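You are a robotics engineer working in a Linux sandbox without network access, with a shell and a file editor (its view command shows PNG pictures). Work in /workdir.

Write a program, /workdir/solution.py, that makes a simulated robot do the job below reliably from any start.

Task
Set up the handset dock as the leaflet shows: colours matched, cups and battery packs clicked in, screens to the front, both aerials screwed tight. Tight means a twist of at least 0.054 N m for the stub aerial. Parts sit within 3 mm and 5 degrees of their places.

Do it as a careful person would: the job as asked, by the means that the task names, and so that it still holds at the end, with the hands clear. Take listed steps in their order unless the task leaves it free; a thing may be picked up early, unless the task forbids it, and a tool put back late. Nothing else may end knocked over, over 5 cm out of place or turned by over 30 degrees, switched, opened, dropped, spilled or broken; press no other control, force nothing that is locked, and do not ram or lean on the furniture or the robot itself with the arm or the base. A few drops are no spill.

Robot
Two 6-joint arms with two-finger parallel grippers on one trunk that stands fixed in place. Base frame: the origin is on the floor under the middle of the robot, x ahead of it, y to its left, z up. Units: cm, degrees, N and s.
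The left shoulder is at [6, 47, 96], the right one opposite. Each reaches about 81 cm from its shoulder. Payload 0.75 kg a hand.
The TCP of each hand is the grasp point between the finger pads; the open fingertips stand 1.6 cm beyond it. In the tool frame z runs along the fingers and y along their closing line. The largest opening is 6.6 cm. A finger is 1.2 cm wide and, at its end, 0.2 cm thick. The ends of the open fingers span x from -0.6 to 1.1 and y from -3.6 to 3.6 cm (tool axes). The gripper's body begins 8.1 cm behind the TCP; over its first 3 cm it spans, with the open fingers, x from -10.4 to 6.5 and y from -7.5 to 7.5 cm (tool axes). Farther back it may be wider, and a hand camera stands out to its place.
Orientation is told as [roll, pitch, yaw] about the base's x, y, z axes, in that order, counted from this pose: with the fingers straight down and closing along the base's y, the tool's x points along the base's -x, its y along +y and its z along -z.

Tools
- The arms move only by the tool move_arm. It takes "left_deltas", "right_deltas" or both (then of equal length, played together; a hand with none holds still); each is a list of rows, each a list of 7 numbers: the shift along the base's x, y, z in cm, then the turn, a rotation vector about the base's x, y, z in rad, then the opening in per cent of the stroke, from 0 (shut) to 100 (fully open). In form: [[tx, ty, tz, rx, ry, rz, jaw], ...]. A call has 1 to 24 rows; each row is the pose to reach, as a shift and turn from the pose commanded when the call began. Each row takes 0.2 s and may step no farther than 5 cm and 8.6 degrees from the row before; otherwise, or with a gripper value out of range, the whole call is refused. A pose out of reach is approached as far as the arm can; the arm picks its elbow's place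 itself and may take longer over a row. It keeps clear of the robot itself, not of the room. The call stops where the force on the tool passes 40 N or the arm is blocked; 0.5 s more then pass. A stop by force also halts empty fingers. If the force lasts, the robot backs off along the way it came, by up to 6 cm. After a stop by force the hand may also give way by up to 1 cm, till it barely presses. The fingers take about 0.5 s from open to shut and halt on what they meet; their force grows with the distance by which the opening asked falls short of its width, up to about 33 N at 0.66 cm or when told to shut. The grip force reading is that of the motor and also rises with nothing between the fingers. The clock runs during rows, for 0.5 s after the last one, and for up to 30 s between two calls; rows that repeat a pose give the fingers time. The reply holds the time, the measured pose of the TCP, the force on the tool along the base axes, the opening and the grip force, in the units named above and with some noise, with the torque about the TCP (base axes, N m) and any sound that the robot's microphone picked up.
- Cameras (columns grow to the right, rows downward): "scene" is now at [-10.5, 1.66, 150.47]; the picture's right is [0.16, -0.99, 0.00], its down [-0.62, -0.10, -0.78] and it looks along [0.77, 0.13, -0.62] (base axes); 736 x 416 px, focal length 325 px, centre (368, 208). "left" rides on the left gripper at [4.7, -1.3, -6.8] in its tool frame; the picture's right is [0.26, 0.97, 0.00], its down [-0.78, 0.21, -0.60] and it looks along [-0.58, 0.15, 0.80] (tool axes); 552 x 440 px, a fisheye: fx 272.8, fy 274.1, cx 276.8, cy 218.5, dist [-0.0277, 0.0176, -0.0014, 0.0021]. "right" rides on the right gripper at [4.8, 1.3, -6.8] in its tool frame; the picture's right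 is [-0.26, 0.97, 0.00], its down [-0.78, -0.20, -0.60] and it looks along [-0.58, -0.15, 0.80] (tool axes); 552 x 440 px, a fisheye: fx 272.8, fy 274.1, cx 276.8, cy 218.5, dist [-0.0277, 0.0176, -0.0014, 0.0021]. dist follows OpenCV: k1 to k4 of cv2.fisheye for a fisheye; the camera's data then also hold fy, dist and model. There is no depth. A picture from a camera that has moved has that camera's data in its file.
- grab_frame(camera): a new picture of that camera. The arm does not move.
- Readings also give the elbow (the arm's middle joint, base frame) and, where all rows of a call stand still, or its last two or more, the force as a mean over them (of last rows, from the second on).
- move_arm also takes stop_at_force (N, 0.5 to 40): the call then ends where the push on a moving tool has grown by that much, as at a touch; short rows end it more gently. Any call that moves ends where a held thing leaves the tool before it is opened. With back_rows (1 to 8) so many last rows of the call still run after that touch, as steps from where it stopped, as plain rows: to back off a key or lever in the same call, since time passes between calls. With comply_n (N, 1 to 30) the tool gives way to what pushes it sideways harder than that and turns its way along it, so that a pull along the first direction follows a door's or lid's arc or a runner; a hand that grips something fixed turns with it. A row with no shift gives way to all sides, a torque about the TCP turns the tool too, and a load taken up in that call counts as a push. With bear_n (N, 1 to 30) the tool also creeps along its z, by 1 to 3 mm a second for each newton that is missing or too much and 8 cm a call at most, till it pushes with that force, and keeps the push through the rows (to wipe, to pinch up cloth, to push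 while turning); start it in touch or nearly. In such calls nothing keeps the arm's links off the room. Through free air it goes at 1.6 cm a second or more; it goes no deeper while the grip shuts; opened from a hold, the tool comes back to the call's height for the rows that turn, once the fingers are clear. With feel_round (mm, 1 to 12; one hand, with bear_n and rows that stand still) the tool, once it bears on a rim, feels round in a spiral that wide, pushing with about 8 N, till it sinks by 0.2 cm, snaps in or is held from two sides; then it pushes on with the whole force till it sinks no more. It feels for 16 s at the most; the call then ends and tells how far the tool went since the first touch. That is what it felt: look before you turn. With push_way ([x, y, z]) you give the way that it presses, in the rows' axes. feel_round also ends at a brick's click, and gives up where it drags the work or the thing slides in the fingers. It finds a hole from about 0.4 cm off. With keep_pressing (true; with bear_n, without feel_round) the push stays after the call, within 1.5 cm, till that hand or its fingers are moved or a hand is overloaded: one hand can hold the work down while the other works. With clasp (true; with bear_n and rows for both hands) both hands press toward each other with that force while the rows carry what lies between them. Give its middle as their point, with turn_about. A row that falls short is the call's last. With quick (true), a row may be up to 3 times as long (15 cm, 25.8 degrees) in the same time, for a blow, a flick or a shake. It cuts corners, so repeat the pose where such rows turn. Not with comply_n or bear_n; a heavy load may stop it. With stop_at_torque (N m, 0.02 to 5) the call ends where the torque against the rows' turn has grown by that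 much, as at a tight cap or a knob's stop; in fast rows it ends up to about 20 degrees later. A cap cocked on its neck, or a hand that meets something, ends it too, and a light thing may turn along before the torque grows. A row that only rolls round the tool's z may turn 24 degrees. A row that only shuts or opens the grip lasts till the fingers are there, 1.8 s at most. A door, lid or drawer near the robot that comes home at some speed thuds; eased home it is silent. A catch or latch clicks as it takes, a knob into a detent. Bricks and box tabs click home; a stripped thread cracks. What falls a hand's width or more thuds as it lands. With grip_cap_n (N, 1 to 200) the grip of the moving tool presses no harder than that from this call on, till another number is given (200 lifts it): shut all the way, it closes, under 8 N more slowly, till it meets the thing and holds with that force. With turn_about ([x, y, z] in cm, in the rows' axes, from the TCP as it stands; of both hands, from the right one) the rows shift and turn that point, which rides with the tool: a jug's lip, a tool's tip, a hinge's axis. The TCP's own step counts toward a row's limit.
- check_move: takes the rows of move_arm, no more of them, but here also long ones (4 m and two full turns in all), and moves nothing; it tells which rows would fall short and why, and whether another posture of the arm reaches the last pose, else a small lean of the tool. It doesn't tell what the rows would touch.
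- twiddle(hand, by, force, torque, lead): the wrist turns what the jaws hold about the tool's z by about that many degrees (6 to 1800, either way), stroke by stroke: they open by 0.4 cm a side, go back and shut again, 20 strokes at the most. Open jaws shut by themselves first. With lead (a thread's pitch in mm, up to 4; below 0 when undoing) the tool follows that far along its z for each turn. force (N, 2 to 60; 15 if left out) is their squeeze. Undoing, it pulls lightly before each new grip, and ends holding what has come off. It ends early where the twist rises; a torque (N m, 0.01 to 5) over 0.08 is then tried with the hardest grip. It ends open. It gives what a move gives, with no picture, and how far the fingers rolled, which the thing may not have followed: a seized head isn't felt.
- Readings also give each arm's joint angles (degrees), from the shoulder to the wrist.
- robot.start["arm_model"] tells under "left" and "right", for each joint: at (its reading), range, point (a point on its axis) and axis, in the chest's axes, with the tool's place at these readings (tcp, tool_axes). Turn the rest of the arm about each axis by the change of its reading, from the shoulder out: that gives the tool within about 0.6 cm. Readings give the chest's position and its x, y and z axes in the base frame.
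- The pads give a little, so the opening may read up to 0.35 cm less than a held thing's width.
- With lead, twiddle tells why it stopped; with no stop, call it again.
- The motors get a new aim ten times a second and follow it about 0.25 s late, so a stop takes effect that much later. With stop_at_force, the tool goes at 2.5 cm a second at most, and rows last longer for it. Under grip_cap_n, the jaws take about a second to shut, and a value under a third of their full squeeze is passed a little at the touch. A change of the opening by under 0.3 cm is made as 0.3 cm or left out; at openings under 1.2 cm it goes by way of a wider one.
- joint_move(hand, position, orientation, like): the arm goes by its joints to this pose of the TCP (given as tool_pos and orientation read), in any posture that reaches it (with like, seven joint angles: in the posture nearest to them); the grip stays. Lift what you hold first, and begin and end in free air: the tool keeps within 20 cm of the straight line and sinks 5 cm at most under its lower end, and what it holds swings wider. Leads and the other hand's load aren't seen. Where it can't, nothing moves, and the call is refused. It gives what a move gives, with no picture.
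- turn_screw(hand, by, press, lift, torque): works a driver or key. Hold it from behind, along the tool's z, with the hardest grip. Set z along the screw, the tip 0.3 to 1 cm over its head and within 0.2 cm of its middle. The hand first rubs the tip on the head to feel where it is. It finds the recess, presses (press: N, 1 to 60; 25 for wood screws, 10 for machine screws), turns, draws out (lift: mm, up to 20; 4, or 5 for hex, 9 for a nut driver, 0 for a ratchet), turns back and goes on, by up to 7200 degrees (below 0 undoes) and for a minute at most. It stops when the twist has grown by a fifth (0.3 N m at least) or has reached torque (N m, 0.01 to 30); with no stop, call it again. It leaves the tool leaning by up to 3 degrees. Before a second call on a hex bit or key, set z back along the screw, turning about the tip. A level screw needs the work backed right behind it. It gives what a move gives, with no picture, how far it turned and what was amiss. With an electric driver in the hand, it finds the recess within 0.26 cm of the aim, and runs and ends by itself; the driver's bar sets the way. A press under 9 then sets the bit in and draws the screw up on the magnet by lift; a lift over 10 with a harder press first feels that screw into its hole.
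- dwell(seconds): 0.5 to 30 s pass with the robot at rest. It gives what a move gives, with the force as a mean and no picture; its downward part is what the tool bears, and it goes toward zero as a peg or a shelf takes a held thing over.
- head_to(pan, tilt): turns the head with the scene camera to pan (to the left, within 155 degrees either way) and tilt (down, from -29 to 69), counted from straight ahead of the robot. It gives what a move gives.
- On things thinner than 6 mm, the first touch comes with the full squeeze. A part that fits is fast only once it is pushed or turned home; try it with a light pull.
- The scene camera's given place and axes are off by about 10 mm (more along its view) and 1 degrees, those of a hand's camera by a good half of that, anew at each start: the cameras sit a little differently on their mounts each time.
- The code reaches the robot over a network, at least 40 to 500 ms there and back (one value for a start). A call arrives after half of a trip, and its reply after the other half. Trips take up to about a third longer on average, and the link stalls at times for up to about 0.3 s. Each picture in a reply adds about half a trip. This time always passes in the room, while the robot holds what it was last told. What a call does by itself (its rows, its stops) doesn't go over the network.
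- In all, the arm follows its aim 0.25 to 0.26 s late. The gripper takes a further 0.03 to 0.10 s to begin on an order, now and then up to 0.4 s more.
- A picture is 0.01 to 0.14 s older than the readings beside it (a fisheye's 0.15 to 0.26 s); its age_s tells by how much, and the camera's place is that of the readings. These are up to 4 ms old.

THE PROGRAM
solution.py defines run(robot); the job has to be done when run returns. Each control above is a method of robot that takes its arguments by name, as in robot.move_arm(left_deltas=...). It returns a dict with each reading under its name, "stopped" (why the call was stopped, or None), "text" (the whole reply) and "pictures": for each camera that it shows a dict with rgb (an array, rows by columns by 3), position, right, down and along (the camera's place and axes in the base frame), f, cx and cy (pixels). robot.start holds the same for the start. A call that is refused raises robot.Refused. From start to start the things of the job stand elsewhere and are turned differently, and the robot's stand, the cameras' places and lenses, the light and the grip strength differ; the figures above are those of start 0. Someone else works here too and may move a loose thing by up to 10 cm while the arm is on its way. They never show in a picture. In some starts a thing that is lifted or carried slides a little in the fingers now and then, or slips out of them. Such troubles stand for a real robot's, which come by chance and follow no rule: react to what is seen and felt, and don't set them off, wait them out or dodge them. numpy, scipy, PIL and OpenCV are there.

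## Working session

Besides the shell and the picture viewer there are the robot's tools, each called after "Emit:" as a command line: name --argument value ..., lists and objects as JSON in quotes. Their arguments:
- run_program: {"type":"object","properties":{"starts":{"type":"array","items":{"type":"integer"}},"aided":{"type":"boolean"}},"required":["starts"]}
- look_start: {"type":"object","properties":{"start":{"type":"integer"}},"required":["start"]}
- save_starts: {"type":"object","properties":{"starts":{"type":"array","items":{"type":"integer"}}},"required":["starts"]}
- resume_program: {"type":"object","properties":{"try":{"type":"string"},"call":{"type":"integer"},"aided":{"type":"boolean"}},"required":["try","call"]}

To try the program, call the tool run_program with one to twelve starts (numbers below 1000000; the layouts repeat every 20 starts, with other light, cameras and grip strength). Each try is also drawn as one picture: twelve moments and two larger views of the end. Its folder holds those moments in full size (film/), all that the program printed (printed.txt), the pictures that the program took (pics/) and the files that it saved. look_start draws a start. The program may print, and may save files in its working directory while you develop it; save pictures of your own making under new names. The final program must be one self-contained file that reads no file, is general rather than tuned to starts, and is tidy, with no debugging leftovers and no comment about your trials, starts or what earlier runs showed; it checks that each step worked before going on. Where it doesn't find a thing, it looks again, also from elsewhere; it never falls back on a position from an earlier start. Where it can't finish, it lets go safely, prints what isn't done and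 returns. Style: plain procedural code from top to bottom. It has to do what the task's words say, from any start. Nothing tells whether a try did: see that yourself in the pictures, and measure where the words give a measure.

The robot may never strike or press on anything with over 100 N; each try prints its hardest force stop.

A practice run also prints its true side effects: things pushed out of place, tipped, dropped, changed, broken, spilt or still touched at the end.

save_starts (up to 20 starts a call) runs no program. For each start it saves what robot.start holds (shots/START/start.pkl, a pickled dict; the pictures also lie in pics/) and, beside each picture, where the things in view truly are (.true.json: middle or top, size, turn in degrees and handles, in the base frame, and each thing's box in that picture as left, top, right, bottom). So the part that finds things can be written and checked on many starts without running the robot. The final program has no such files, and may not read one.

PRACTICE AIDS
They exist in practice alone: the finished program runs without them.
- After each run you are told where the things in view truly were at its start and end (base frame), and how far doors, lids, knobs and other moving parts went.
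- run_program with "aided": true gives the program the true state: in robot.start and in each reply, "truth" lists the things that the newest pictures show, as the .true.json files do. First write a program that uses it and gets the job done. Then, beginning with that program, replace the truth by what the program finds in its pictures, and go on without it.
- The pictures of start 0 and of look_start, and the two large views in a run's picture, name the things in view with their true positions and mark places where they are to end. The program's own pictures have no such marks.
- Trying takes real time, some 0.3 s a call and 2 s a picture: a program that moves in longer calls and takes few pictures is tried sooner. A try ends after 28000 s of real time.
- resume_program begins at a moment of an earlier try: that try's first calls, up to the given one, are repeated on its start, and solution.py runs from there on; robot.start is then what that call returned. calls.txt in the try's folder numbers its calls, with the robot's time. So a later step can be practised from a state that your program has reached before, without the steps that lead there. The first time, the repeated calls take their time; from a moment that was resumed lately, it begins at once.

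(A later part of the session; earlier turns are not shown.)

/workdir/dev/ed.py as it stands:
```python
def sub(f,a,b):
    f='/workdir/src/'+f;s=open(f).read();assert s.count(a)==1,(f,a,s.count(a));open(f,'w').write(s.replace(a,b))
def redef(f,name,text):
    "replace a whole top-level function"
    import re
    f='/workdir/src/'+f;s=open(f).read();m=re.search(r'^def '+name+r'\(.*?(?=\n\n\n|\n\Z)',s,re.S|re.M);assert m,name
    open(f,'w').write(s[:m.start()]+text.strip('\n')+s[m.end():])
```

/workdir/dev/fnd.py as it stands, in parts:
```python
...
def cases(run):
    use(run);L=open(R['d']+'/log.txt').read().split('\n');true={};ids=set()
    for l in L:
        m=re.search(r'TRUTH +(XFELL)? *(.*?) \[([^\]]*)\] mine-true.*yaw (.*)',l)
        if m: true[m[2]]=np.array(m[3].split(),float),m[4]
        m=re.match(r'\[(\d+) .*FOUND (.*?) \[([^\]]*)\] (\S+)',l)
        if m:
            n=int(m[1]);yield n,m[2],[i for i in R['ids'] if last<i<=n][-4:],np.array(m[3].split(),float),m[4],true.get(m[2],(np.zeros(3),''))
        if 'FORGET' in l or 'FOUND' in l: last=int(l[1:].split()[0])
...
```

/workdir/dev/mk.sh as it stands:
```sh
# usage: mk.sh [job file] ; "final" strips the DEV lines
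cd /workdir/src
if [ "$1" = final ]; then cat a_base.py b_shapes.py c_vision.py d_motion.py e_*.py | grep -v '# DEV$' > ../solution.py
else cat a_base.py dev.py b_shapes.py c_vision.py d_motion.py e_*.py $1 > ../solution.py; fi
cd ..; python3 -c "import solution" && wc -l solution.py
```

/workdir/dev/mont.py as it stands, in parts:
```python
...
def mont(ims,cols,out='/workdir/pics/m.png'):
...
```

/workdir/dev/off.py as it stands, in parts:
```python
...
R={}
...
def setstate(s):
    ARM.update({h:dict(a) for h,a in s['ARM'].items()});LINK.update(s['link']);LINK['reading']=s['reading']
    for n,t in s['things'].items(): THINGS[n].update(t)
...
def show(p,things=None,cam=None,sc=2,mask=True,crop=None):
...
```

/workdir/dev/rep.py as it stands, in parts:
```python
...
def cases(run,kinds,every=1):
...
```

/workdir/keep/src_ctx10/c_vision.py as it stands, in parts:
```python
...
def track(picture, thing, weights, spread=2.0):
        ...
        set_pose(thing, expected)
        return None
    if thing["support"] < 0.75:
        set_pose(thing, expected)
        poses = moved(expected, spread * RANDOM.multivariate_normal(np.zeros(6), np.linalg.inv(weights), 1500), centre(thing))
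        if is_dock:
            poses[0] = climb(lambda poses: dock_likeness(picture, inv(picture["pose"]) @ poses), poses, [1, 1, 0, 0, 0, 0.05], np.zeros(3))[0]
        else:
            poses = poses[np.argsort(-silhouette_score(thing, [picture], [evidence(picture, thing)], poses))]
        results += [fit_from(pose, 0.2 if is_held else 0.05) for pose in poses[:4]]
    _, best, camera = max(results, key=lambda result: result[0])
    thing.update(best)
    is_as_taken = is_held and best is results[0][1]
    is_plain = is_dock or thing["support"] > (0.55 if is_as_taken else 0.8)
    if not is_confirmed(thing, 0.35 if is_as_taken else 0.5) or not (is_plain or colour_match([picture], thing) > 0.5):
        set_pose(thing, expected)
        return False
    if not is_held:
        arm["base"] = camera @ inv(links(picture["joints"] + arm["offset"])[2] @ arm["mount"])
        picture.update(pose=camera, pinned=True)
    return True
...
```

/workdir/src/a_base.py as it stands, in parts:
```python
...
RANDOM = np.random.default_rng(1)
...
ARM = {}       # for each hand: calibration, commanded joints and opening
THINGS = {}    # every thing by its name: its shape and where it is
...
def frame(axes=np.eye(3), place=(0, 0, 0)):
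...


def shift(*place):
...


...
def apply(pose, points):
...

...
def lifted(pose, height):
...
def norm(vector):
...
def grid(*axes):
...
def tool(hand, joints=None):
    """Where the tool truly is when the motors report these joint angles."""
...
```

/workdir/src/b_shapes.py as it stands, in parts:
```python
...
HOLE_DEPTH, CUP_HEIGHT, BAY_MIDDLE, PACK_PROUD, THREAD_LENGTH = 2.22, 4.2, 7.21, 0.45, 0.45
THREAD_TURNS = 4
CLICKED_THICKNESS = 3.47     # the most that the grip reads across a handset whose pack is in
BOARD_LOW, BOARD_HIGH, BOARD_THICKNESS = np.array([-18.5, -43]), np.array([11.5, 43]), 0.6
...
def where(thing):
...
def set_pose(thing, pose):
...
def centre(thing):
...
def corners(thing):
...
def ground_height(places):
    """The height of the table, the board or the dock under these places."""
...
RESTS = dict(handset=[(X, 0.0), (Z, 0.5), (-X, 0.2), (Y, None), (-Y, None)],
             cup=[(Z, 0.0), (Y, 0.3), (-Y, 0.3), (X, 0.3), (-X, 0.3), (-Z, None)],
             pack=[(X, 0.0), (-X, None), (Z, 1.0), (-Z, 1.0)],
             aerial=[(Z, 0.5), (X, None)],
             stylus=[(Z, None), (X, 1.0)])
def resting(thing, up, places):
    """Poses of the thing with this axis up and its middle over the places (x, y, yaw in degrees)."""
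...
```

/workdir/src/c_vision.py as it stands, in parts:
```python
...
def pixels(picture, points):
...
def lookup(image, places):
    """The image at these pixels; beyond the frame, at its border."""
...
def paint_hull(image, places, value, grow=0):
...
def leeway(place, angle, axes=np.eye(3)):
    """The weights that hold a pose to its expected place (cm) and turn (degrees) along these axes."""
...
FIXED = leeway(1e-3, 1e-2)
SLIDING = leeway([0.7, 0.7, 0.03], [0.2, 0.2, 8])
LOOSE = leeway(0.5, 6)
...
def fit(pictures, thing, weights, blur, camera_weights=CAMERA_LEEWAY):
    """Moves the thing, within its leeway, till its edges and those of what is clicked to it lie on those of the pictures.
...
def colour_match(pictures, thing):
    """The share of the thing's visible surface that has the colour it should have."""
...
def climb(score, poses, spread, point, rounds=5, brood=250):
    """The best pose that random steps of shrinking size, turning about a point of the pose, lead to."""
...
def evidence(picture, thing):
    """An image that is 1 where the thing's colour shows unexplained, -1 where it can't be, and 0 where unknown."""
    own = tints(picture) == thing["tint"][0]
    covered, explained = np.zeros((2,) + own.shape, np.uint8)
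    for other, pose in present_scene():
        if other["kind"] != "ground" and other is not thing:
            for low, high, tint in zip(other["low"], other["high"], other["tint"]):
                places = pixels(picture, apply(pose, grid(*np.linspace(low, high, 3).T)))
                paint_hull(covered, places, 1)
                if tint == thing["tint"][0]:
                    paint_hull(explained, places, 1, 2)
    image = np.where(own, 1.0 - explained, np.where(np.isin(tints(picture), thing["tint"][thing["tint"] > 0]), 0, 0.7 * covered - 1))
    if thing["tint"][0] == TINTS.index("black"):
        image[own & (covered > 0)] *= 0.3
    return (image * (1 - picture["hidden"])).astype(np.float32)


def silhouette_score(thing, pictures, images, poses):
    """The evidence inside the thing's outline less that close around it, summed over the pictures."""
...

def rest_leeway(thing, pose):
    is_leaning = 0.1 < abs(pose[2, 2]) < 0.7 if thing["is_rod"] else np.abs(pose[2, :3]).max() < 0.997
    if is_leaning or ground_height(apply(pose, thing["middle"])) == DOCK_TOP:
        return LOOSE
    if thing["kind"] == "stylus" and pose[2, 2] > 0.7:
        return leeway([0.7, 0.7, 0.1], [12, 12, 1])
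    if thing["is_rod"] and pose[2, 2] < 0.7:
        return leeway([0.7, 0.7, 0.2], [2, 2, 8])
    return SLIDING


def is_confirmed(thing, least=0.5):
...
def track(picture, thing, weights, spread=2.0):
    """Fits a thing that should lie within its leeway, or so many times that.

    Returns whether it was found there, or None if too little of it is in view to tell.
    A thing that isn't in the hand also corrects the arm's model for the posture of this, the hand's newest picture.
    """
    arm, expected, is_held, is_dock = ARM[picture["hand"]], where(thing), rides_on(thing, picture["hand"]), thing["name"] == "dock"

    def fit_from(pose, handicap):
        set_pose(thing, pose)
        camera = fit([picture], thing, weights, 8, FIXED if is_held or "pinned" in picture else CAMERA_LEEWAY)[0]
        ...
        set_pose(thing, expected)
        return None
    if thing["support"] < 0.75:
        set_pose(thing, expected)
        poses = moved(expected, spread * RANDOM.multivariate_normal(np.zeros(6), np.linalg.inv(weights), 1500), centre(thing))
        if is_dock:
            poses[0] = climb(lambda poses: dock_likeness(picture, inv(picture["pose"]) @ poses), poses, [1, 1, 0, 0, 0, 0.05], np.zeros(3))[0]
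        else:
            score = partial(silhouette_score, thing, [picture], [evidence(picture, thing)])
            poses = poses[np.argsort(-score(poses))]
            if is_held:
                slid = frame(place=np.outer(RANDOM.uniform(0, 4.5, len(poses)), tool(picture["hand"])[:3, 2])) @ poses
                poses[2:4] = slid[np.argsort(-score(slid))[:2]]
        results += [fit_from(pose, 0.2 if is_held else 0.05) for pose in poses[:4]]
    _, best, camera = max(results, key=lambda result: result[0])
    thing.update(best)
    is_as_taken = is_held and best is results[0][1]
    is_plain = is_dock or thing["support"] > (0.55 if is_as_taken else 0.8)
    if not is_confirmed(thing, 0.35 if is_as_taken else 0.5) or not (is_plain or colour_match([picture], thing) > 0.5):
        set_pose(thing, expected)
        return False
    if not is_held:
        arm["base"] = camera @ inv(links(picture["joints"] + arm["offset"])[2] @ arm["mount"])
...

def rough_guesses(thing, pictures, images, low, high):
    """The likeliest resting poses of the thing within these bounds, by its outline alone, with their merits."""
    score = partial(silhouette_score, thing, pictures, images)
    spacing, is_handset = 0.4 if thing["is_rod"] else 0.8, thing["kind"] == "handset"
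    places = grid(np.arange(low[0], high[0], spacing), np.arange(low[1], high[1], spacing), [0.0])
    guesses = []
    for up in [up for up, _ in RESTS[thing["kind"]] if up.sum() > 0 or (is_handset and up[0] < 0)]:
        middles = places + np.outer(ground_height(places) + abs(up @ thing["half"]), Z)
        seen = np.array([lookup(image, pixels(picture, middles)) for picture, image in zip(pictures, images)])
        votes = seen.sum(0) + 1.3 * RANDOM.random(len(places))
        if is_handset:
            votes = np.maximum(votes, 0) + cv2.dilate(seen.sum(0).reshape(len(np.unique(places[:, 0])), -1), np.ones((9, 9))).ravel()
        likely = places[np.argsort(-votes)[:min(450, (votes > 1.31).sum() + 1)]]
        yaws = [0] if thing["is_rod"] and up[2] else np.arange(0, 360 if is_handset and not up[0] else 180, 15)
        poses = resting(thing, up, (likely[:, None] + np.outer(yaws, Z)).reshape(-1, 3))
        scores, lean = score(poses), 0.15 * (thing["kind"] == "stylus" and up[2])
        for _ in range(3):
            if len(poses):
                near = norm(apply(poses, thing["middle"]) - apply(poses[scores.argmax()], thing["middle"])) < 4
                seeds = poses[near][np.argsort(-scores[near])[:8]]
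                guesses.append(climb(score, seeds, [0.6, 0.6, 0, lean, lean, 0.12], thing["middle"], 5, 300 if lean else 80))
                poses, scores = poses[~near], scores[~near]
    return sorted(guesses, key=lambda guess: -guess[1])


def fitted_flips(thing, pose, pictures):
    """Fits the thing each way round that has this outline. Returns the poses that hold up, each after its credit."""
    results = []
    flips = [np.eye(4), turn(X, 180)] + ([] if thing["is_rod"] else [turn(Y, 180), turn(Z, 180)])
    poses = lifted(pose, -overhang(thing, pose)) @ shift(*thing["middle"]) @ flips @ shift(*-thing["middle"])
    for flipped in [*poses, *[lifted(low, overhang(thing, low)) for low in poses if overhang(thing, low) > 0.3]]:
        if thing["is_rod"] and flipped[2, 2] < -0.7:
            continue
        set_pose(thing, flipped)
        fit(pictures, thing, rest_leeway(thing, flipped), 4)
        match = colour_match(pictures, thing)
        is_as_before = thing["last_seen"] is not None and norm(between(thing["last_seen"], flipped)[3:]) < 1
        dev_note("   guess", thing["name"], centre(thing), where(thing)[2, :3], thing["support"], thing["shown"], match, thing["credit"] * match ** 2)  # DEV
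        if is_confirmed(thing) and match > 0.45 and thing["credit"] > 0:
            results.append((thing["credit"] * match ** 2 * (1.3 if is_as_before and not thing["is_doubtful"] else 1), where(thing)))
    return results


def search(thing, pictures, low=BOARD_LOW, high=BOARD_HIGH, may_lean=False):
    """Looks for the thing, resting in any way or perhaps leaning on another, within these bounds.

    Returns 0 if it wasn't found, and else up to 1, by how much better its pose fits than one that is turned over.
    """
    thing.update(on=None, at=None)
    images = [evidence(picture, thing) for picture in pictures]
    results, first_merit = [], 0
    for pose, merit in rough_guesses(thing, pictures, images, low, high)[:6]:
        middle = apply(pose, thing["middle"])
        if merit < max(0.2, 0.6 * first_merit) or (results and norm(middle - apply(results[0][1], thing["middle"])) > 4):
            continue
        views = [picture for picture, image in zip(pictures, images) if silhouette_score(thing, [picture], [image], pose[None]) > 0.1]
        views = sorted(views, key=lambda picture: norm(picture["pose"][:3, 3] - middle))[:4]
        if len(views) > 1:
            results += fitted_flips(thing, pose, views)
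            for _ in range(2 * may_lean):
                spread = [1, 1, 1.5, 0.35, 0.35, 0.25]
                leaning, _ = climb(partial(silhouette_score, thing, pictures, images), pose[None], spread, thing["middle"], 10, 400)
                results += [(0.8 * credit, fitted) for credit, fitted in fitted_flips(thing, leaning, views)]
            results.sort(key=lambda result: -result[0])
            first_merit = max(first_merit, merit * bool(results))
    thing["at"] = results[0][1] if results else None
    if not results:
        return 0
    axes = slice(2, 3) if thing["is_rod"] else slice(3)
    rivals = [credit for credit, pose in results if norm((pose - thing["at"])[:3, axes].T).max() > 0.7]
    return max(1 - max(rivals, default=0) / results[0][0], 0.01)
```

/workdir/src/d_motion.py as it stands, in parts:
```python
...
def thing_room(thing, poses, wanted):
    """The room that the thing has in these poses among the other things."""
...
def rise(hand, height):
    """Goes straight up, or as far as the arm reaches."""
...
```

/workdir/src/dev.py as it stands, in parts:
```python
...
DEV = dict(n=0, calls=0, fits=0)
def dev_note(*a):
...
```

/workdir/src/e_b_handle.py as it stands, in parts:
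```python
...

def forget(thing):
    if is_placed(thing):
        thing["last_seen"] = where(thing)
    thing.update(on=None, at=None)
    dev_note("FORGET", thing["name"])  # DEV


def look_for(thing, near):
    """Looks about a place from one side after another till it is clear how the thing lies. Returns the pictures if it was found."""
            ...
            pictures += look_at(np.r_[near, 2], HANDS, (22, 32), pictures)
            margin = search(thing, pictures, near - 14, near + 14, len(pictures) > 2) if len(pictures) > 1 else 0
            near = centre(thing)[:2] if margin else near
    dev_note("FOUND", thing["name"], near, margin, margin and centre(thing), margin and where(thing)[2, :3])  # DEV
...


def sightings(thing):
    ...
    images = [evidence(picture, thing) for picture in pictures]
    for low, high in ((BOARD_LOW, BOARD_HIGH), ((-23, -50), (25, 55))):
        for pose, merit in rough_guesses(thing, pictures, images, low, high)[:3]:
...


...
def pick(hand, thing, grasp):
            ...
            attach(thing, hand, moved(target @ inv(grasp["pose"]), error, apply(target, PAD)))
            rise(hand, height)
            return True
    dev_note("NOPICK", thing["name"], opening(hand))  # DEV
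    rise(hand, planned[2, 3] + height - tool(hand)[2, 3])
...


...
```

```bash
cd /workdir/dev; python3 - <<'E'
from ed import *
redef('c_vision.py','rough_guesses','''
def rough_guesses(thing, pictures, images, low, high, height=0):
    """The likeliest poses, by its outline alone, of the thing resting so high over the ground within these bounds, with their merits."""
    score = partial(silhouette_score, thing, pictures, images)
    spacing, is_handset = 0.4 if thing["is_rod"] else 0.8, thing["kind"] == "handset"
    places = grid(np.arange(low[0], high[0], spacing), np.arange(low[1], high[1], spacing), [0.0])
    guesses = []
    for up in [up for up, _ in RESTS[thing["kind"]] if up.sum() > 0 or (is_handset and up[0] < 0)]:
        middles = places + np.outer(ground_height(places) + height + abs(up @ thing["half"]), Z)
        seen = np.array([lookup(image, pixels(picture, middles)) for picture, image in zip(pictures, images)])
        votes = seen.sum(0) + 1.3 * RANDOM.random(len(places))
        if is_handset or height:
            votes = np.maximum(votes, 0) + cv2.dilate(seen.sum(0).reshape(len(np.unique(places[:, 0])), -1), np.ones((9, 9))).ravel()
        likely = places[np.argsort(-votes)[:min(450, (votes > 1.31).sum() + 1)]]
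        yaws = [0] if thing["is_rod"] and up[2] else np.arange(0, 360 if is_handset and not up[0] else 180, 15)
        poses = lifted(resting(thing, up, (likely[:, None] + np.outer(yaws, Z)).reshape(-1, 3)), height)
        scores, lean = score(poses), 0.15 * (thing["kind"] == "stylus" and up[2])
        for _ in range(3):
            if len(poses):
                near = norm(apply(poses, thing["middle"]) - apply(poses[scores.argmax()], thing["middle"])) < 4
                seeds = poses[near][np.argsort(-scores[near])[:8]]
                guesses.append(climb(score, seeds, [0.6, 0.6, 0, lean, lean, 0.12], thing["middle"], 5, 300 if lean else 80))
                poses, scores = poses[~near], scores[~near]
    return sorted(guesses, key=lambda guess: -guess[1])
''')
redef('c_vision.py','search','''
def search(thing, pictures, low=BOARD_LOW, high=BOARD_HIGH, may_lean=False):
    """Looks for the thing within these bounds, resting in any way or, if need be, lying or leaning on another.

    Returns 0 if it wasn't found, and else up to 1, by how much better its pose fits than one that is turned over.
    """
    thing.update(on=None, at=None)
    images = [evidence(picture, thing) for picture in pictures]
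    heights = [0, HANDSET_THICKNESS] if may_lean and thing["kind"] != "handset" else [0]
    guesses = sum((rough_guesses(thing, pictures, images, low, high, height) for height in heights), [])
    results, first_merit = [], 0
    for pose, merit in sorted(guesses, key=lambda guess: -guess[1])[:6]:
        middle = apply(pose, thing["middle"])
        dev_note("   rough", middle, pose[2, :3], merit)  # DEV
        if merit < max(0.2, 0.6 * first_merit) or (results and norm(middle - apply(results[0][1], thing["middle"])) > 4):
            continue
        views = [picture for picture, image in zip(pictures, images) if silhouette_score(thing, [picture], [image], pose[None]) > 0.1]
        views = sorted(views, key=lambda picture: norm(picture["pose"][:3, 3] - middle))[:4]
        if len(views) > 1:
            results += fitted_flips(thing, pose, views)
            for _ in range(2 * may_lean):
                spread = [1, 1, 1.5, 0.35, 0.35, 0.25]
                leaning, _ = climb(partial(silhouette_score, thing, pictures, images), pose[None], spread, thing["middle"], 10, 400)
                results += [(0.8 * credit, fitted) for credit, fitted in fitted_flips(thing, leaning, views)]
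            results.sort(key=lambda result: -result[0])
            first_merit = max(first_merit, merit * bool(results))
    thing["at"] = results[0][1] if results else None
    if not results:
        return 0
    axes = slice(2, 3) if thing["is_rod"] else slice(3)
    rivals = [credit for credit, pose in results if norm((pose - thing["at"])[:3, axes].T).max() > 0.7]
    return max(1 - max(rivals, default=0) / results[0][0], 0.01)
''')
sub('b_shapes.py','THREAD_TURNS = 4\n','HANDSET_THICKNESS, THREAD_TURNS = 2.6, 4\n')
redef('c_vision.py','rest_leeway','''
def rest_leeway(thing, pose):
    """How a thing that rests in about this pose can be off it."""
    if thing["kind"] == "stylus" and pose[2, 2] > 0.7:
        return leeway([0.7, 0.7, 0.1], [12, 12, 1])
    is_leaning = 0.1 < abs(pose[2, 2]) < 0.7 if thing["is_rod"] else np.abs(pose[2, :3]).max() < 0.997
    if is_leaning or apply(pose, corners(thing))[:, 2].min() > 1:
        return LOOSE
    return leeway([0.7, 0.7, 0.2], [2, 2, 8]) if thing["is_rod"] and pose[2, 2] < 0.7 else SLIDING
''')
sub('c_vision.py','''        if is_confirmed(thing) and match > 0.45 and thing["credit"] > 0:
''','''        has_room = thing["kind"] in ("stylus", "handset") or thing_room(thing, where(thing)[None], 1)[0] > -1
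        if is_confirmed(thing) and match > 0.45 and thing["credit"] > 0 and has_room:
''')
sub('c_vision.py','''                paint_hull(covered, places, 1)
''','''                paint_hull(covered, places, 1)
                if other["kind"] == "fixture":
                    paint_hull(dark, places, 1)
''')
sub('c_vision.py','covered, explained = np.zeros((2,)','covered, dark, explained = np.zeros((3,)')
sub('c_vision.py','''        image[own & (covered > 0)] *= 0.3
''','''        image *= 1 - own * (0.3 * covered + 0.4 * dark)
''')
E
cd ..; sh dev/mk.sh x_stress.py; cd dev; sed -i 's/\[-4:\],np.array(m\[3\].split(),float),m\[4\]/[-4:],np.array(m[3].split(),float),m[4]/' fnd.py; python3 fnd.py 028 pack | sed 's/  */ /g'
```

```text
2306 solution.py
82 262 pack 1 3 old 0.6 true [ 1.3 39.6 3.5] 17.0 tilt 0 | new 0.60 [ 1.1 39.6 3.4] [1. 0.02 0.02] 2s
 support 0.83 shown 354 colour 0.94 room -0.27
82 394 pack 2 4 old 0.2 true [ 3.5 30.9 3.5] 14.0 tilt 13 | new 0.67 [ 3.4 31. 3.3] [ 0.97 -0.17 0.16] 3s
 support 0.88 shown 521 colour 0.94 room -0.87
82 428 pack 2 4 old 0.01 true [-12.3 31.1 3.5] 72.0 tilt 13 | new 0.33 [-25.7 23.4 2.7] [-1. -0.09 -0.01] 3s
 support 0.60 shown 140 colour 0.99 room 1.00
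82 461 pack 2 2 old 0.58 true [ 1.8 33.9 0.9] 240.0 tilt 0 | new 0.52 [ 1.7 34. 0.9] [ 1. -0. 0.] 2s
 support 0.92 shown 246 colour 0.94 room 1.00
82 667 pack 3 3 old 1.0 true [ 3.1 22.3 3.5] -1.0 tilt 19 | new 0.47 [ 2.9 22.3 3.4] [ 0.98 -0.15 -0.1 ] 2s
 support 0.92 shown 306 colour 0.93 room -0.98
85 562 pack 1 4 old 0 true [ 2.9 38.1 3.5] 16.0 tilt 10 | new 0.66 [ 2.9 38.2 3.3] [ 0.99 0.13 -0.1 ] 3s
 support 0.90 shown 387 colour 0.95 room -0.65
85 604 pack 1 4 old 0 true [ 2.9 38.1 3.5] 16.0 tilt 10 | new 0.00 0 0 14s
85 615 pack 1 4 old 0 true [ 2.9 38.1 3.5] 16.0 tilt 10 | new 0.00 0 0 13s
85 625 pack 1 4 old 0 true [ 2.9 38.1 3.5] 16.0 tilt 10 | new 0.00 0 0 13s
85 661 pack 1 4 old 1.0 true [ 2.9 38.1 3.5] 16.0 tilt 10 | new 0.01 [-0.4 -8.7 3.6] [-1. 0.01 -0.02] 4s
 support 0.52 shown 78 colour 0.89 room -0.30
85 694 pack 1 3 old 0.22 true [-12. 9. 0.9] 4.0 tilt 0 | new 1.00 [-0.3 -6.5 3.9] [-1. -0.02 0.01] 2s
 support 0.45 shown 180 colour 0.72 room 0.07
85 712 pack 1 4 old 0.09 true [-12. 9. 0.9] 4.0 tilt 0 | new 1.00 [ 0.7 -8.8 3.7] [-1. -0.01 0.01] 4s
 support 0.42 shown 228 colour 0.75 room -0.40
85 740 pack 2 3 old 1.0 true [ 1.9 37.6 5.3] 0.0 tilt 0 | new 1.00 [ 1.9 37.5 5.4] [ 1. -0.01 -0.07] 8s
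 support 0.69 shown 381 colour 0.95 room 1.00
85 872 pack 3 2 old 0.61 true [-11.9 9. 0.9] 4.0 tilt 0 | new 0.61 [-11.5 8.5 0.9] [ 1. -0. 0.] 2s
 support 0.97 shown 283 colour 0.96 room 1.00
88 274 pack 1 4 old 0.14 true [ 0.7 39.4 3.5] -2.0 tilt 0 | new 0.41 [ 0.7 39.5 3.4] [1. 0.03 0.01] 3s
 support 0.83 shown 489 colour 0.93 room -0.22
88 367 pack 3 2 old 0.68 true [-12.4 -1.4 0.9] -90.0 tilt 0 | new 0.69 [-12.4 -1.4 0.9] [1. 0. 0.] 2s
 support 0.98 shown 292 colour 0.94 room 1.00
88 388 pack 3 2 old 0.59 true [-12.4 -1.4 0.9] -90.0 tilt 0 | new 0.60 [-12.4 -1.5 0.9] [1. 0. 0.] 1s
 support 0.87 shown 280 colour 0.94 room 1.00
```

```bash
cd /workdir/dev; python3 - <<'E'
from ed import *
sub('c_vision.py','''        fit(pictures, thing, rest_leeway(thing, flipped), 4)
''','''        weights = rest_leeway(thing, flipped)
        fit(pictures, thing, weights, 4)
''')
sub('c_vision.py','1)[0] > -1\n        if is_confirmed(thing) and','1)[0] > -1.2\n        if is_confirmed(thing, 0.62 if weights is LOOSE else 0.5) and')
sub('e_b_handle.py','''            margin = search(thing, pictures, near - 14, near + 14, len(pictures) > 2) if len(pictures) > 1 else 0
''','''            low, high = np.clip([near - 14, near + 14], SEARCH_LOW, SEARCH_HIGH) + [[0], [1]]
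            margin = search(thing, pictures, low, high, len(pictures) > 2) if len(pictures) > 1 else 0
''')
sub('e_b_handle.py','((-23, -50), (25, 55))','(SEARCH_LOW, SEARCH_HIGH)')
sub('e_b_handle.py','''def forget(thing):''','''SEARCH_LOW, SEARCH_HIGH = np.array([-22, -50]), np.array([25, 55])     # the part of the table on which lost things are sought


def forget(thing):''')
E
cd ..; sh dev/mk.sh x_stress.py; cd dev; python3 fnd.py 028 pack,cup,aerial | grep -v support | sed 's/  */ /g' | cut -c1-140; head -20 surv.py
```

```text
2311 solution.py
82 167 blue cup 2 old 0.46 true [-4.3 11.7 5. ] 2.0 tilt 0 | new 0.47 [-4.4 11.7 5.1] [-0. 0. 1.] 12s
82 262 pack 1 3 old 0.6 true [ 1.3 39.6 3.5] 17.0 tilt 0 | new 0.58 [ 1.1 39.6 3.4] [1. 0.02 0.02] 2s
82 394 pack 2 4 old 0.2 true [ 3.5 30.9 3.5] 14.0 tilt 13 | new 0.67 [ 3.4 31. 3.3] [ 0.97 -0.17 0.16] 3s
82 428 pack 2 4 old 0.01 true [-12.3 31.1 3.5] 72.0 tilt 13 | new 1.00 [-25.7 23.5 2.7] [-1. -0.09 0.01] 3s
82 461 pack 2 2 old 0.58 true [ 1.8 33.9 0.9] 240.0 tilt 0 | new 0.49 [ 1.7 34. 0.9] [ 1. -0. 0.] 3s
82 667 pack 3 3 old 1.0 true [ 3.1 22.3 3.5] -1.0 tilt 19 | new 0.64 [ 3. 22.3 3.2] [ 0.96 -0.24 -0.13] 2s
82 1352 aerial 1 3 old 1.0 true [ 4.3 -11.9 7.5] 89.0 tilt 0 | new 1.00 [ 4.3 -11.9 7.5] [0. 0. 1.] 2s
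82 1376 aerial 1 2 old 0.7 true [ 15.1 -15.3 0. ] 260.0 tilt 92 | new 0.65 [ 15. -14.8 0.3] [ 1. 0. -0.02] 1s
85 120 green cup 2 old 0.29 true [ 1.5 -1.5 5. ] 1.0 tilt 0 | new 0.28 [ 1.4 -1.4 5. ] [-0.02 0. 1. ] 12s
85 256 yellow cup 4 old 0.14 true [ -9.7 -10. 1.9] -7.0 tilt 90 | new 0.14 [-9.7 -9.9 1.9] [1. 0. 0.] 9s
85 562 pack 1 4 old 0 true [ 2.9 38.1 3.5] 16.0 tilt 10 | new 0.65 [ 2.9 38.2 3.3] [ 0.99 0.13 -0.1 ] 3s
85 604 pack 1 4 old 0 true [ 2.9 38.1 3.5] 16.0 tilt 10 | new 0.00 0 0 14s
85 615 pack 1 4 old 0 true [ 2.9 38.1 3.5] 16.0 tilt 10 | new 0.00 0 0 14s
85 625 pack 1 4 old 0 true [ 2.9 38.1 3.5] 16.0 tilt 10 | new 0.00 0 0 14s
85 661 pack 1 4 old 1.0 true [ 2.9 38.1 3.5] 16.0 tilt 10 | new 0.00 0 0 10s
85 694 pack 1 3 old 0.22 true [-12. 9. 0.9] 4.0 tilt 0 | new 0.31 [-0.2 -9. 3.2] [-0.91 0.41 -0.01] 2s
85 712 pack 1 4 old 0.09 true [-12. 9. 0.9] 4.0 tilt 0 | new 0.17 [ 0.9 -8.5 3.2] [-0.98 0.18 -0.06] 3s
85 740 pack 2 3 old 1.0 true [ 1.9 37.6 5.3] 0.0 tilt 0 | new 0.18 [ 2.8 37.5 5.3] [ 0.96 -0.13 -0.25] 6s
85 872 pack 3 2 old 0.61 true [-11.9 9. 0.9] 4.0 tilt 0 | new 0.59 [-11.5 8.5 0.9] [ 1. -0. 0.] 2s
88 93 green cup 2 old 0.37 true [3.1 0.9 4.8] 3.0 tilt 90 | new 0.35 [3.1 0.9 4.8] [-1. -0.01 0. ] 10s
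88 274 pack 1 4 old 0.14 true [ 0.7 39.4 3.5] -2.0 tilt 0 | new 0.38 [ 0.7 39.5 3.4] [1. 0.03 0.01] 3s
88 367 pack 3 2 old 0.68 true [-12.4 -1.4 0.9] -90.0 tilt 0 | new 0.68 [-12.4 -1.4 0.9] [1. 0. 0.] 2s
88 388 pack 3 2 old 0.59 true [-12.4 -1.4 0.9] -90.0 tilt 0 | new 0.57 [-12.4 -1.5 0.9] [1. 0. 0.] 1s
88 965 aerial 1 3 old 1.0 true [-2.9 17.8 4.6] -47.0 tilt 0 | new 1.00 [-2.9 17.8 4.6] [ 0. -0. 1.] 1s
"""replay the survey's search of runs"""
import re
from off import *
for run in sys.argv[1:]:
    use(run);L=open(R['d']+'/log.txt').read()
    views=[int(x) for x in re.findall(r'^\[(\d+) \S+ \S+\] view',L,re.M)];end=int(re.search(r'^\[(\d+) \S+ \S+\] survey',L,re.M)[1])
    ids=[i for i in R['ids'] if views[0]<i<=end and i not in views]
    old={m[0]:(float(m[1]),np.array(m[2].split(),float)) for m in re.findall(r'^   (\w+ \w+) (\d\.\d\d) \[(.*?)\]',L,re.M)}
    ps=[pic(i) for i in ids];state(ids[-1])
    out=[]
    for kind in ("handset", "cup", "stylus", "pack", "aerial"):
        for t in of_kind(kind):
            m=search(t,ps);o=[v for k,v in old.items() if (k==t['name'] or kind in('pack','aerial') and kind in k)]
            d=min([norm(centre(t)-v[1]) for v in o],default=-1) if m else -1
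            out.append(f"{t['name'][0]}{kind[0]} {m:.2f}/{old.get(t['name'],[0])[0]:.2f} d{d:.1f}"+(f" t{np.degrees(np.arccos(where(t)[2,2])):.0f}" if kind=='stylus' and m else ''))
    print(run,len(ids),' | '.join(out))
```

```bash
cd /workdir/dev; cat > slid.py <<'E'
"""replay the first in-hand look after each XSLIDE"""
import rep
from off import *
import re
for run in sorted(glob.glob(f'/workdir/runs/{sys.argv[1]}*')):
    run=os.path.basename(run);want=[(int(l[1:].split()[0]),*re.search(r'XSLIDE (.*) (\S+)$',l.strip()).groups()) for l in open(f'/workdir/runs/{run}/log.txt') if 'XSLIDE' in l]
    if not want: continue
    for n,name,k,c,hand,w,load,tilt in rep.cases(run,[''],1):
        if want and n>want[0][0] and name==want[0][1] and R['fits'][k]['state']['things'][name]['on']==hand:
            _,_,d=want.pop(0);out=[]
            for _ in range(3):
                p=load();t=THINGS[name];e0=norm(centre(t)-c);r=track(p,t,w,3.5);out.append(f"{r} {t['support']:.2f}/{t['shown']:.0f} e {norm(centre(t)-c):.2f}")
            print(run[-2:],n,name,'slide',d,f'e0 {e0:.2f}',' | '.join(out))
        while len(want)>1 and n>want[1][0]: want.pop(0)
E
python3 slid.py 028
```

```text
82 97 green cup slide 1.96 e0 0.02 True 0.95/77 e 0.05 | True 0.95/77 e 0.05 | True 0.95/77 e 0.05
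82 334 green handset slide 2.14 e0 2.21 True 0.97/437 e 0.23 | True 0.97/437 e 0.21 | True 0.97/432 e 0.23
82 443 pack 2 slide 0.99 e0 1.53 True 0.58/44 e 0.13 | True 0.52/41 e 0.28 | True 0.60/79 e 0.40
82 594 blue handset slide 3.69 e0 3.74 False 0.53/365 e 3.74 | False 0.53/365 e 3.74 | False 0.53/365 e 3.74
82 1114 blue stylus slide 0.79 e0 0.93 True 0.92/68 e 0.80 | True 0.92/68 e 0.80 | True 0.92/68 e 0.80
82 1193 aerial 2 slide 3.16 e0 3.25 True 0.79/63 e 1.33 | True 0.84/64 e 0.96 | True 0.71/76 e 0.27
82 1392 aerial 1 slide 2.3 e0 0.50 True 0.91/81 e 0.10 | True 0.91/81 e 0.10 | True 0.91/81 e 0.10
85 147 green cup slide 1.83 e0 0.08 True 0.95/77 e 0.08 | True 0.95/77 e 0.08 | True 0.95/77 e 0.08
85 296 yellow cup slide 1.89 e0 1.81 True 0.63/113 e 0.10 | True 0.63/113 e 0.08 | True 0.63/118 e 0.06
85 321 yellow cup slide 1.47 e0 1.35 True 0.39/74 e 1.14 | True 0.39/74 e 1.14 | True 0.64/107 e 0.51
85 921 blue handset slide 1.13 e0 1.16 True 0.98/182 e 0.13 | True 0.98/182 e 0.13 | True 0.98/182 e 0.12
85 979 blue handset slide 3.95 e0 0.10 True 0.91/110 e 0.09 | True 0.91/110 e 0.09 | True 0.91/110 e 0.09
85 1023 green stylus slide 0.73 e0 0.72 True 0.62/39 e 0.60 | True 0.91/30 e 0.13 | True 0.62/39 e 0.60
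85 1280 yellow stylus slide 1.36 e0 0.45 True 0.96/70 e 0.36 | True 0.96/70 e 0.36 | True 0.96/70 e 0.36
85 1335 aerial 2 slide 2.68 e0 2.57 True 0.79/60 e 1.24 | True 0.88/63 e 0.46 | True 0.62/61 e 1.75
88 482 blue handset slide 1.92 e0 0.02 True 0.78/317 e 0.08 | True 0.78/317 e 0.08 | True 0.78/317 e 0.08
88 924 aerial 1 slide 2.4 e0 2.43 True 0.87/51 e 1.64 | True 0.82/63 e 0.23 | True 0.75/64 e 0.08
88 1102 aerial 2 slide 2.9 e0 2.81 True 0.54/46 e 2.82 | True 0.54/46 e 2.82 | True 0.54/46 e 2.82
```

```bash
cd /workdir/dev; cat > t1.py <<'E'
import rep
from off import *
ims=[]
for run,N in (('028_start82',(594,1193)),('028_start88',(1102,)),('028_start85',(321,))):
  for n,name,k,c,hand,w,load,tilt in rep.cases(run,[''],1):
    if n in N and name!='dock':
        p=load();t=THINGS[name];E=where(t);ev=evidence(p,t);T=shift(*(c-centre(t)))@E
        print(n,name,'score along slide',silhouette_score(t,[p],[ev],frame(place=np.outer(np.arange(0,5,.5),tool(hand)[:3,2]))@E),'true',silhouette_score(t,[p],[ev],T[None]),(c-centre(t))@tool(hand)[:3,:3])
        open('log.txt','w');track(p,t,w,3.5);print(''.join(l.split('|')[1].split('cam')[0]+'\n' for l in open('log.txt') if '|' in l),end='')
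        set_pose(t,T);fit([p],t,w,8,FIXED);print('  from truth %.2f %.0f credit %.0f colour %.2f'%(t['support'],t['shown'],t['credit'],colour_match([p],t)))
        ims.append(show(p,[t],sc=1.6,crop=480))
mont(ims,2)
E
python3 t1.py | sed 's/  */ /g'
```

```text
594 blue handset score along slide [-0.13 -0.1 -0.09 0.07 0.02 0.06 0.06 0.24 0.35 0.28] true [0.21] [-0.13 -0.04 3.74]
 blue handset 0.53 365 [-0.03 0.04 -0.35] [ 0.2 0.2 -0.7] 
 blue handset 0.16 139 [-0.08 -0.01 -0.12] [ 0.1 0.5 -0. ] 
 blue handset 0.12 95 [-0.04 -0. -0.06] [-0.1 -1.5 0.2] 
 blue handset 0.45 81 [-0.12 0.01 0.13] [ 0. -0.5 -0.2] 
 blue handset 0.29 123 [-0. -0. -0.05] [ 0.3 -0.5 -0.6] 
 from truth 0.77 422 credit 130 colour 0.94
1193 aerial 2 score along slide [0.14 0.09 0.21 0.35 0.31 0.24 0.43 0.42 0.52 0.47] true [0.43] [ 0.05 -0.05 3.25]
 aerial 2 0.30 49 [ 0.05 -0.13 0.02] [-1.9 -0.9 -0. ] 
 aerial 2 0.28 75 [-0.03 0.01 -0.02] [0.2 0.7 0.1] 
 aerial 2 0.26 70 [-0.01 0.03 -0.03] [0.3 0. 0. ] 
 aerial 2 0.81 70 [-0.01 0.05 0.01] [-3.1 2. 0.2] 
 aerial 2 0.60 76 [-0.07 -0.04 -0.12] [-2.2 -0.2 0. ] 
 from truth 0.92 61 credit 38 colour 0.97
1102 aerial 2 score along slide [-0. -0.04 -0.03 -0.1 -0.03 -0.03 -0.01 -0.06 -0.05 -0.03] true [-0.03] [ 0.05 -0.02 2.81]
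 aerial 2 0.54 46 [-0.07 0.17 0.05] [ 1.2 -0.7 0.1] 
 aerial 2 0.15 74 [-0.04 0.09 0.02] [ 0.4 0.1 -0. ] 
 aerial 2 0.29 74 [-0.07 -0.03 -0.06] [-1.2 -0.6 0.1] 
 aerial 2 0.09 63 [-0.03 -0.01 -0.05] [-0.7 -0.1 -0. ] 
 aerial 2 0.09 73 [0.02 0.01 0.04] [0.3 0. 0. ] 
 from truth 0.96 65 credit 45 colour 0.98
321 yellow cup score along slide [0.6 0.82 0.8 0.9 0.96 1.03 0.95 0.91 0.92 0.85] true [0.94] [-0.03 -0.12 1.34]
 yellow cup 0.39 74 [ 0.03 -0.01 -0.27] [-2.2 -0. 0.2] 
 yellow cup 0.51 81 [-0.13 0.13 0.37] [ 1.3 -0.4 -1.5] 
 yellow cup 0.61 92 [-0.13 0.2 0.16] [ 2.8 -1.2 1. ] 
 yellow cup 0.33 126 [-0. 0.08 0.09] [ 2.3 -0.7 0.2] 
 yellow cup 0.29 83 [-0.02 0.16 0.04] [-0.2 0.2 -0.4] 
 from truth 0.89 88 credit 42 colour 0.99
```

View /workdir/pics/m.png

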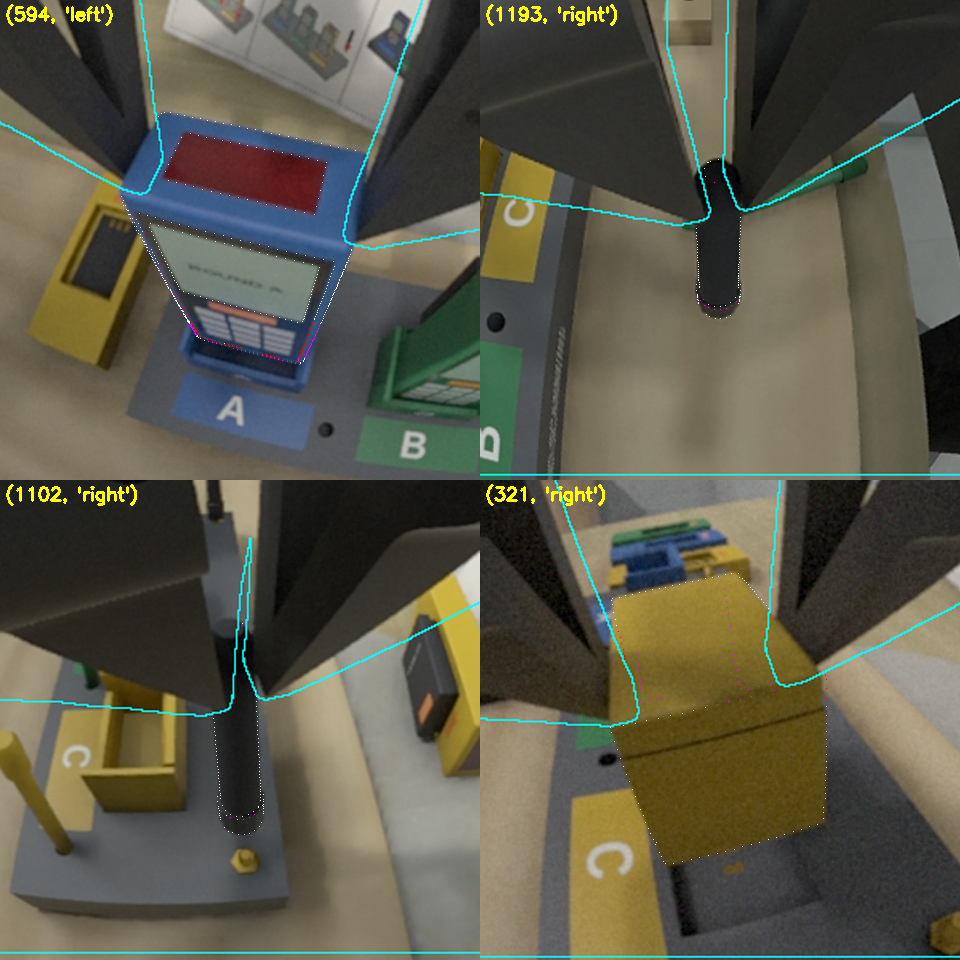

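```bash
cd /workdir/dev; python3 - <<'E'
from ed import *
sub('c_vision.py','''            score = partial(silhouette_score, thing, [picture], [evidence(picture, thing)])
            poses = poses[np.argsort(-score(poses))]
            if is_held:
                slid = frame(place=np.outer(RANDOM.uniform(0, 4.5, len(poses)), tool(picture["hand"])[:3, 2])) @ poses
                poses[2:4] = slid[np.argsort(-score(slid))[:2]]
        results += [fit_from(pose, 0.2 if is_held else 0.05) for pose in poses[:4]]
''','''            poses = poses[np.argsort(-silhouette_score(thing, [picture], [evidence(picture, thing)], poses))]
        results += [fit_from(pose, 0.2 if is_held else 0.05) for pose in poses[:4]]
        for slide in np.arange(0.6, 4.5, 0.6) if is_held else ():
            results.append(fit_from(shift(*slide * tool(picture["hand"])[:3, :3] @ arm["down"]) @ expected, 0.2))
''')
sub('c_vision.py','''    """Fits a thing that should lie within its leeway, or so many times that.
''','''    """Fits a thing that should lie within its leeway, or so many times that; if held, it may have slid down in the fingers.
''')
sub('e_b_handle.py','''            rise(hand, height)
            return True
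''','''            ARM[hand]["down"] = -tool(hand)[2, :3] * [1, 0, 1]
            rise(hand, height)
            return True
''')
sub('c_vision.py','''            results.sort(key=lambda result: -result[0])
''','''            results = [result for result in results if apply(result[1], thing["middle"])[0] > low[0] - 2]
            results.sort(key=lambda result: -result[0])
''')
E
sed -i "s/ARM.update({h:dict(a) for h,a in s\['ARM'\].items()})/ARM.update({h:{'down':Z,**a} for h,a in s['ARM'].items()})/" off.py; cd ..; sh dev/mk.sh x_stress.py; cd dev; (python3 slid.py 028 | cut -c1-150 > /tmp/a.txt; python3 surv.py 028_start77 028_start82 028_start85 028_start88 >> /tmp/a.txt) & python3 rep.py 028_start77 cup,pack,handset,stylus,aerial | cut -c1-150; wait; cat /tmp/a.txt
```

```text
2311 solution.py
start77 527 f185 green stylus None True 0.91/88 e0 0.19 e 0.38  11
start77 552 f196 blue stylus None True 0.95/91 e0 0.53 e 0.36  11
start77 557 f197 blue stylus None True 0.94/93 e0 0.36 e 0.49  11
start77 579 f203 blue stylus dock True 0.97/89 e0 0.26 e 0.39  2
start77 588 f205 yellow stylus None True 0.94/90 e0 0.34 e 0.43  12
start77 600 f208 yellow stylus held True 0.93/39 e0 0.27 e 0.35  2
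start77 611 f211 yellow stylus dock True 0.97/90 e0 0.24 e 0.38  4
aerial 6 ok 6 sup [0.95 0.95 0.95 0.96] err [0.12 0.15 0.16 0.17]
aerial held 8 ok 8 sup [0.82 0.83 0.85 0.93] err [0.18 0.27 0.3  0.3 ]
aerial on 40 ok 40 sup [0.79 0.8  0.82 0.87] err [0.1  0.21 0.22 0.23]
cup 8 ok 8 sup [0.84 0.86 0.92 0.97] err [0.13 0.18 0.19 0.2 ]
cup held 7 ok 7 sup [0.96 0.96 0.96 0.97] err [0.12 0.14 0.15 0.15]
handset 21 ok 21 sup [0.77 0.79 0.84 0.96] err [0.07 0.1  0.15 0.17]
handset held 9 ok 9 sup [0.94 0.95 0.96 0.97] err [0.13 0.18 0.19 0.2 ]
handset on 3 ok 3 sup [0.94 0.94 0.95 0.99] err [0.12 0.13 0.13 0.13]
pack 6 ok 6 sup [0.93 0.94 0.95 0.97] err [0.04 0.07 0.08 0.09]
pack held 6 ok 6 sup [0.95 0.95 0.95 0.97] err [0.11 0.15 0.17 0.17]
pack on 3 ok 3 sup [0.85 0.85 0.87 0.97] err [0.19 0.22 0.23 0.23]
stylus 6 ok 6 sup [0.88 0.89 0.9  0.94] err [0.37 0.46 0.49 0.49]
stylus held 6 ok 6 sup [0.73 0.75 0.82 0.93] err [0.31 0.34 0.35 0.35]
stylus on 3 ok 3 sup [0.97 0.97 0.97 0.97] err [0.38 0.39 0.39 0.39]
82 97 green cup slide 1.96 e0 0.02 True 0.95/77 e 0.05 | True 0.95/77 e 0.05 | True 0.95/77 e 0.05
82 334 green handset slide 2.14 e0 2.21 True 0.97/437 e 0.20 | True 0.97/437 e 0.20 | True 0.97/437 e 0.20
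82 443 pack 2 slide 0.99 e0 1.53 True 0.58/44 e 0.13 | True 0.63/46 e 0.14 | True 0.64/68 e 0.32
82 594 blue handset slide 3.69 e0 3.74 True 0.77/422 e 0.19 | True 0.77/422 e 0.19 | True 0.77/422 e 0.19
82 1114 blue stylus slide 0.79 e0 0.93 True 0.92/68 e 0.80 | True 0.92/68 e 0.80 | True 0.92/68 e 0.80
82 1193 aerial 2 slide 3.16 e0 3.25 True 0.92/63 e 0.12 | True 0.92/63 e 0.12 | True 0.92/63 e 0.12
82 1392 aerial 1 slide 2.3 e0 0.50 True 0.91/81 e 0.10 | True 0.91/81 e 0.10 | True 0.91/81 e 0.10
85 147 green cup slide 1.83 e0 0.08 True 0.95/77 e 0.08 | True 0.95/77 e 0.08 | True 0.95/77 e 0.08
85 296 yellow cup slide 1.89 e0 1.81 True 0.62/118 e 0.05 | True 0.62/118 e 0.05 | True 0.62/118 e 0.07
85 321 yellow cup slide 1.47 e0 1.35 True 0.89/87 e 0.23 | True 0.91/85 e 0.27 | True 0.89/87 e 0.23
85 921 blue handset slide 1.13 e0 1.16 True 0.98/182 e 0.12 | True 0.98/182 e 0.12 | True 0.98/182 e 0.12
85 979 blue handset slide 3.95 e0 0.10 True 0.91/110 e 0.09 | True 0.91/110 e 0.09 | True 0.91/110 e 0.09
85 1023 green stylus slide 0.73 e0 0.72 True 0.91/31 e 0.17 | True 0.91/31 e 0.17 | True 0.91/31 e 0.17
85 1280 yellow stylus slide 1.36 e0 0.45 True 0.96/70 e 0.36 | True 0.96/70 e 0.36 | True 0.96/70 e 0.36
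85 1335 aerial 2 slide 2.68 e0 2.57 True 0.95/59 e 0.39 | True 0.95/59 e 0.39 | True 0.95/59 e 0.39
88 482 blue handset slide 1.92 e0 0.02 True 0.78/317 e 0.08 | True 0.78/317 e 0.08 | True 0.78/317 e 0.08
88 924 aerial 1 slide 2.4 e0 2.43 True 0.95/53 e 0.11 | True 0.95/53 e 0.11 | True 0.95/53 e 0.11
88 1102 aerial 2 slide 2.9 e0 2.81 True 0.96/66 e 0.10 | True 0.96/66 e 0.10 | True 0.96/66 e 0.10
028_start77 8 bh 0.54/0.53 d0.0 | gh 0.59/0.60 d0.0 | yh 0.40/0.38 d0.0 | bc 0.50/0.49 d0.0 | gc 0.43/0.43 d0.0 | yc 0.46/0.47 d0.0 | bs 1.00/1.00 d0.0 t3 | gs 1.00/1.00 d0.0 t4 | ys 1.00/1.00 d0.0 t3 | pp 0.49/0.47 d0.0 | pp 0.49/0.43 d0.0 | pp 0.39/0.40 d0.0 | aa 1.00/1.00 d0.0 | aa 1.00/1.00 d0.0
028_start82 8 bh 0.52/0.51 d0.0 | gh 0.53/0.53 d0.0 | yh 0.49/0.46 d0.0 | bc 0.41/0.43 d0.0 | gc 0.38/0.39 d0.0 | yc 0.51/0.51 d0.0 | bs 1.00/1.00 d0.0 t3 | gs 1.00/1.00 d0.0 t4 | ys 1.00/1.00 d0.0 t4 | pp 0.43/0.47 d0.0 | pp 0.28/0.28 d0.0 | pp 0.37/0.36 d0.0 | aa 1.00/1.00 d0.0 | aa 1.00/1.00 d0.0
028_start85 8 bh 0.57/0.59 d0.0 | gh 0.54/0.52 d0.0 | yh 0.48/0.47 d0.0 | bc 0.43/0.43 d0.0 | gc 0.37/0.41 d0.0 | yc 0.51/0.50 d0.0 | bs 1.00/1.00 d0.0 t3 | gs 1.00/1.00 d0.0 t4 | ys 1.00/1.00 d0.0 t4 | pp 0.54/0.53 d0.0 | pp 0.37/0.46 d0.0 | pp 0.23/0.22 d0.0 | aa 1.00/1.00 d0.0 | aa 1.00/1.00 d0.0
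028_start88 8 bh 0.61/0.61 d0.0 | gh 0.49/0.50 d0.0 | yh 0.48/0.47 d0.0 | bc 0.18/0.15 d0.0 | gc 0.40/0.42 d0.0 | yc 0.44/0.44 d0.0 | bs 1.00/1.00 d0.0 t3 | gs 1.00/1.00 d0.0 t3 | ys 1.00/1.00 d0.1 t5 | pp 0.51/0.50 d0.0 | pp 0.36/0.36 d0.0 | pp 0.35/0.30 d0.0 | aa 1.00/1.00 d0.0 | aa 1.00/1.00 d0.0
```

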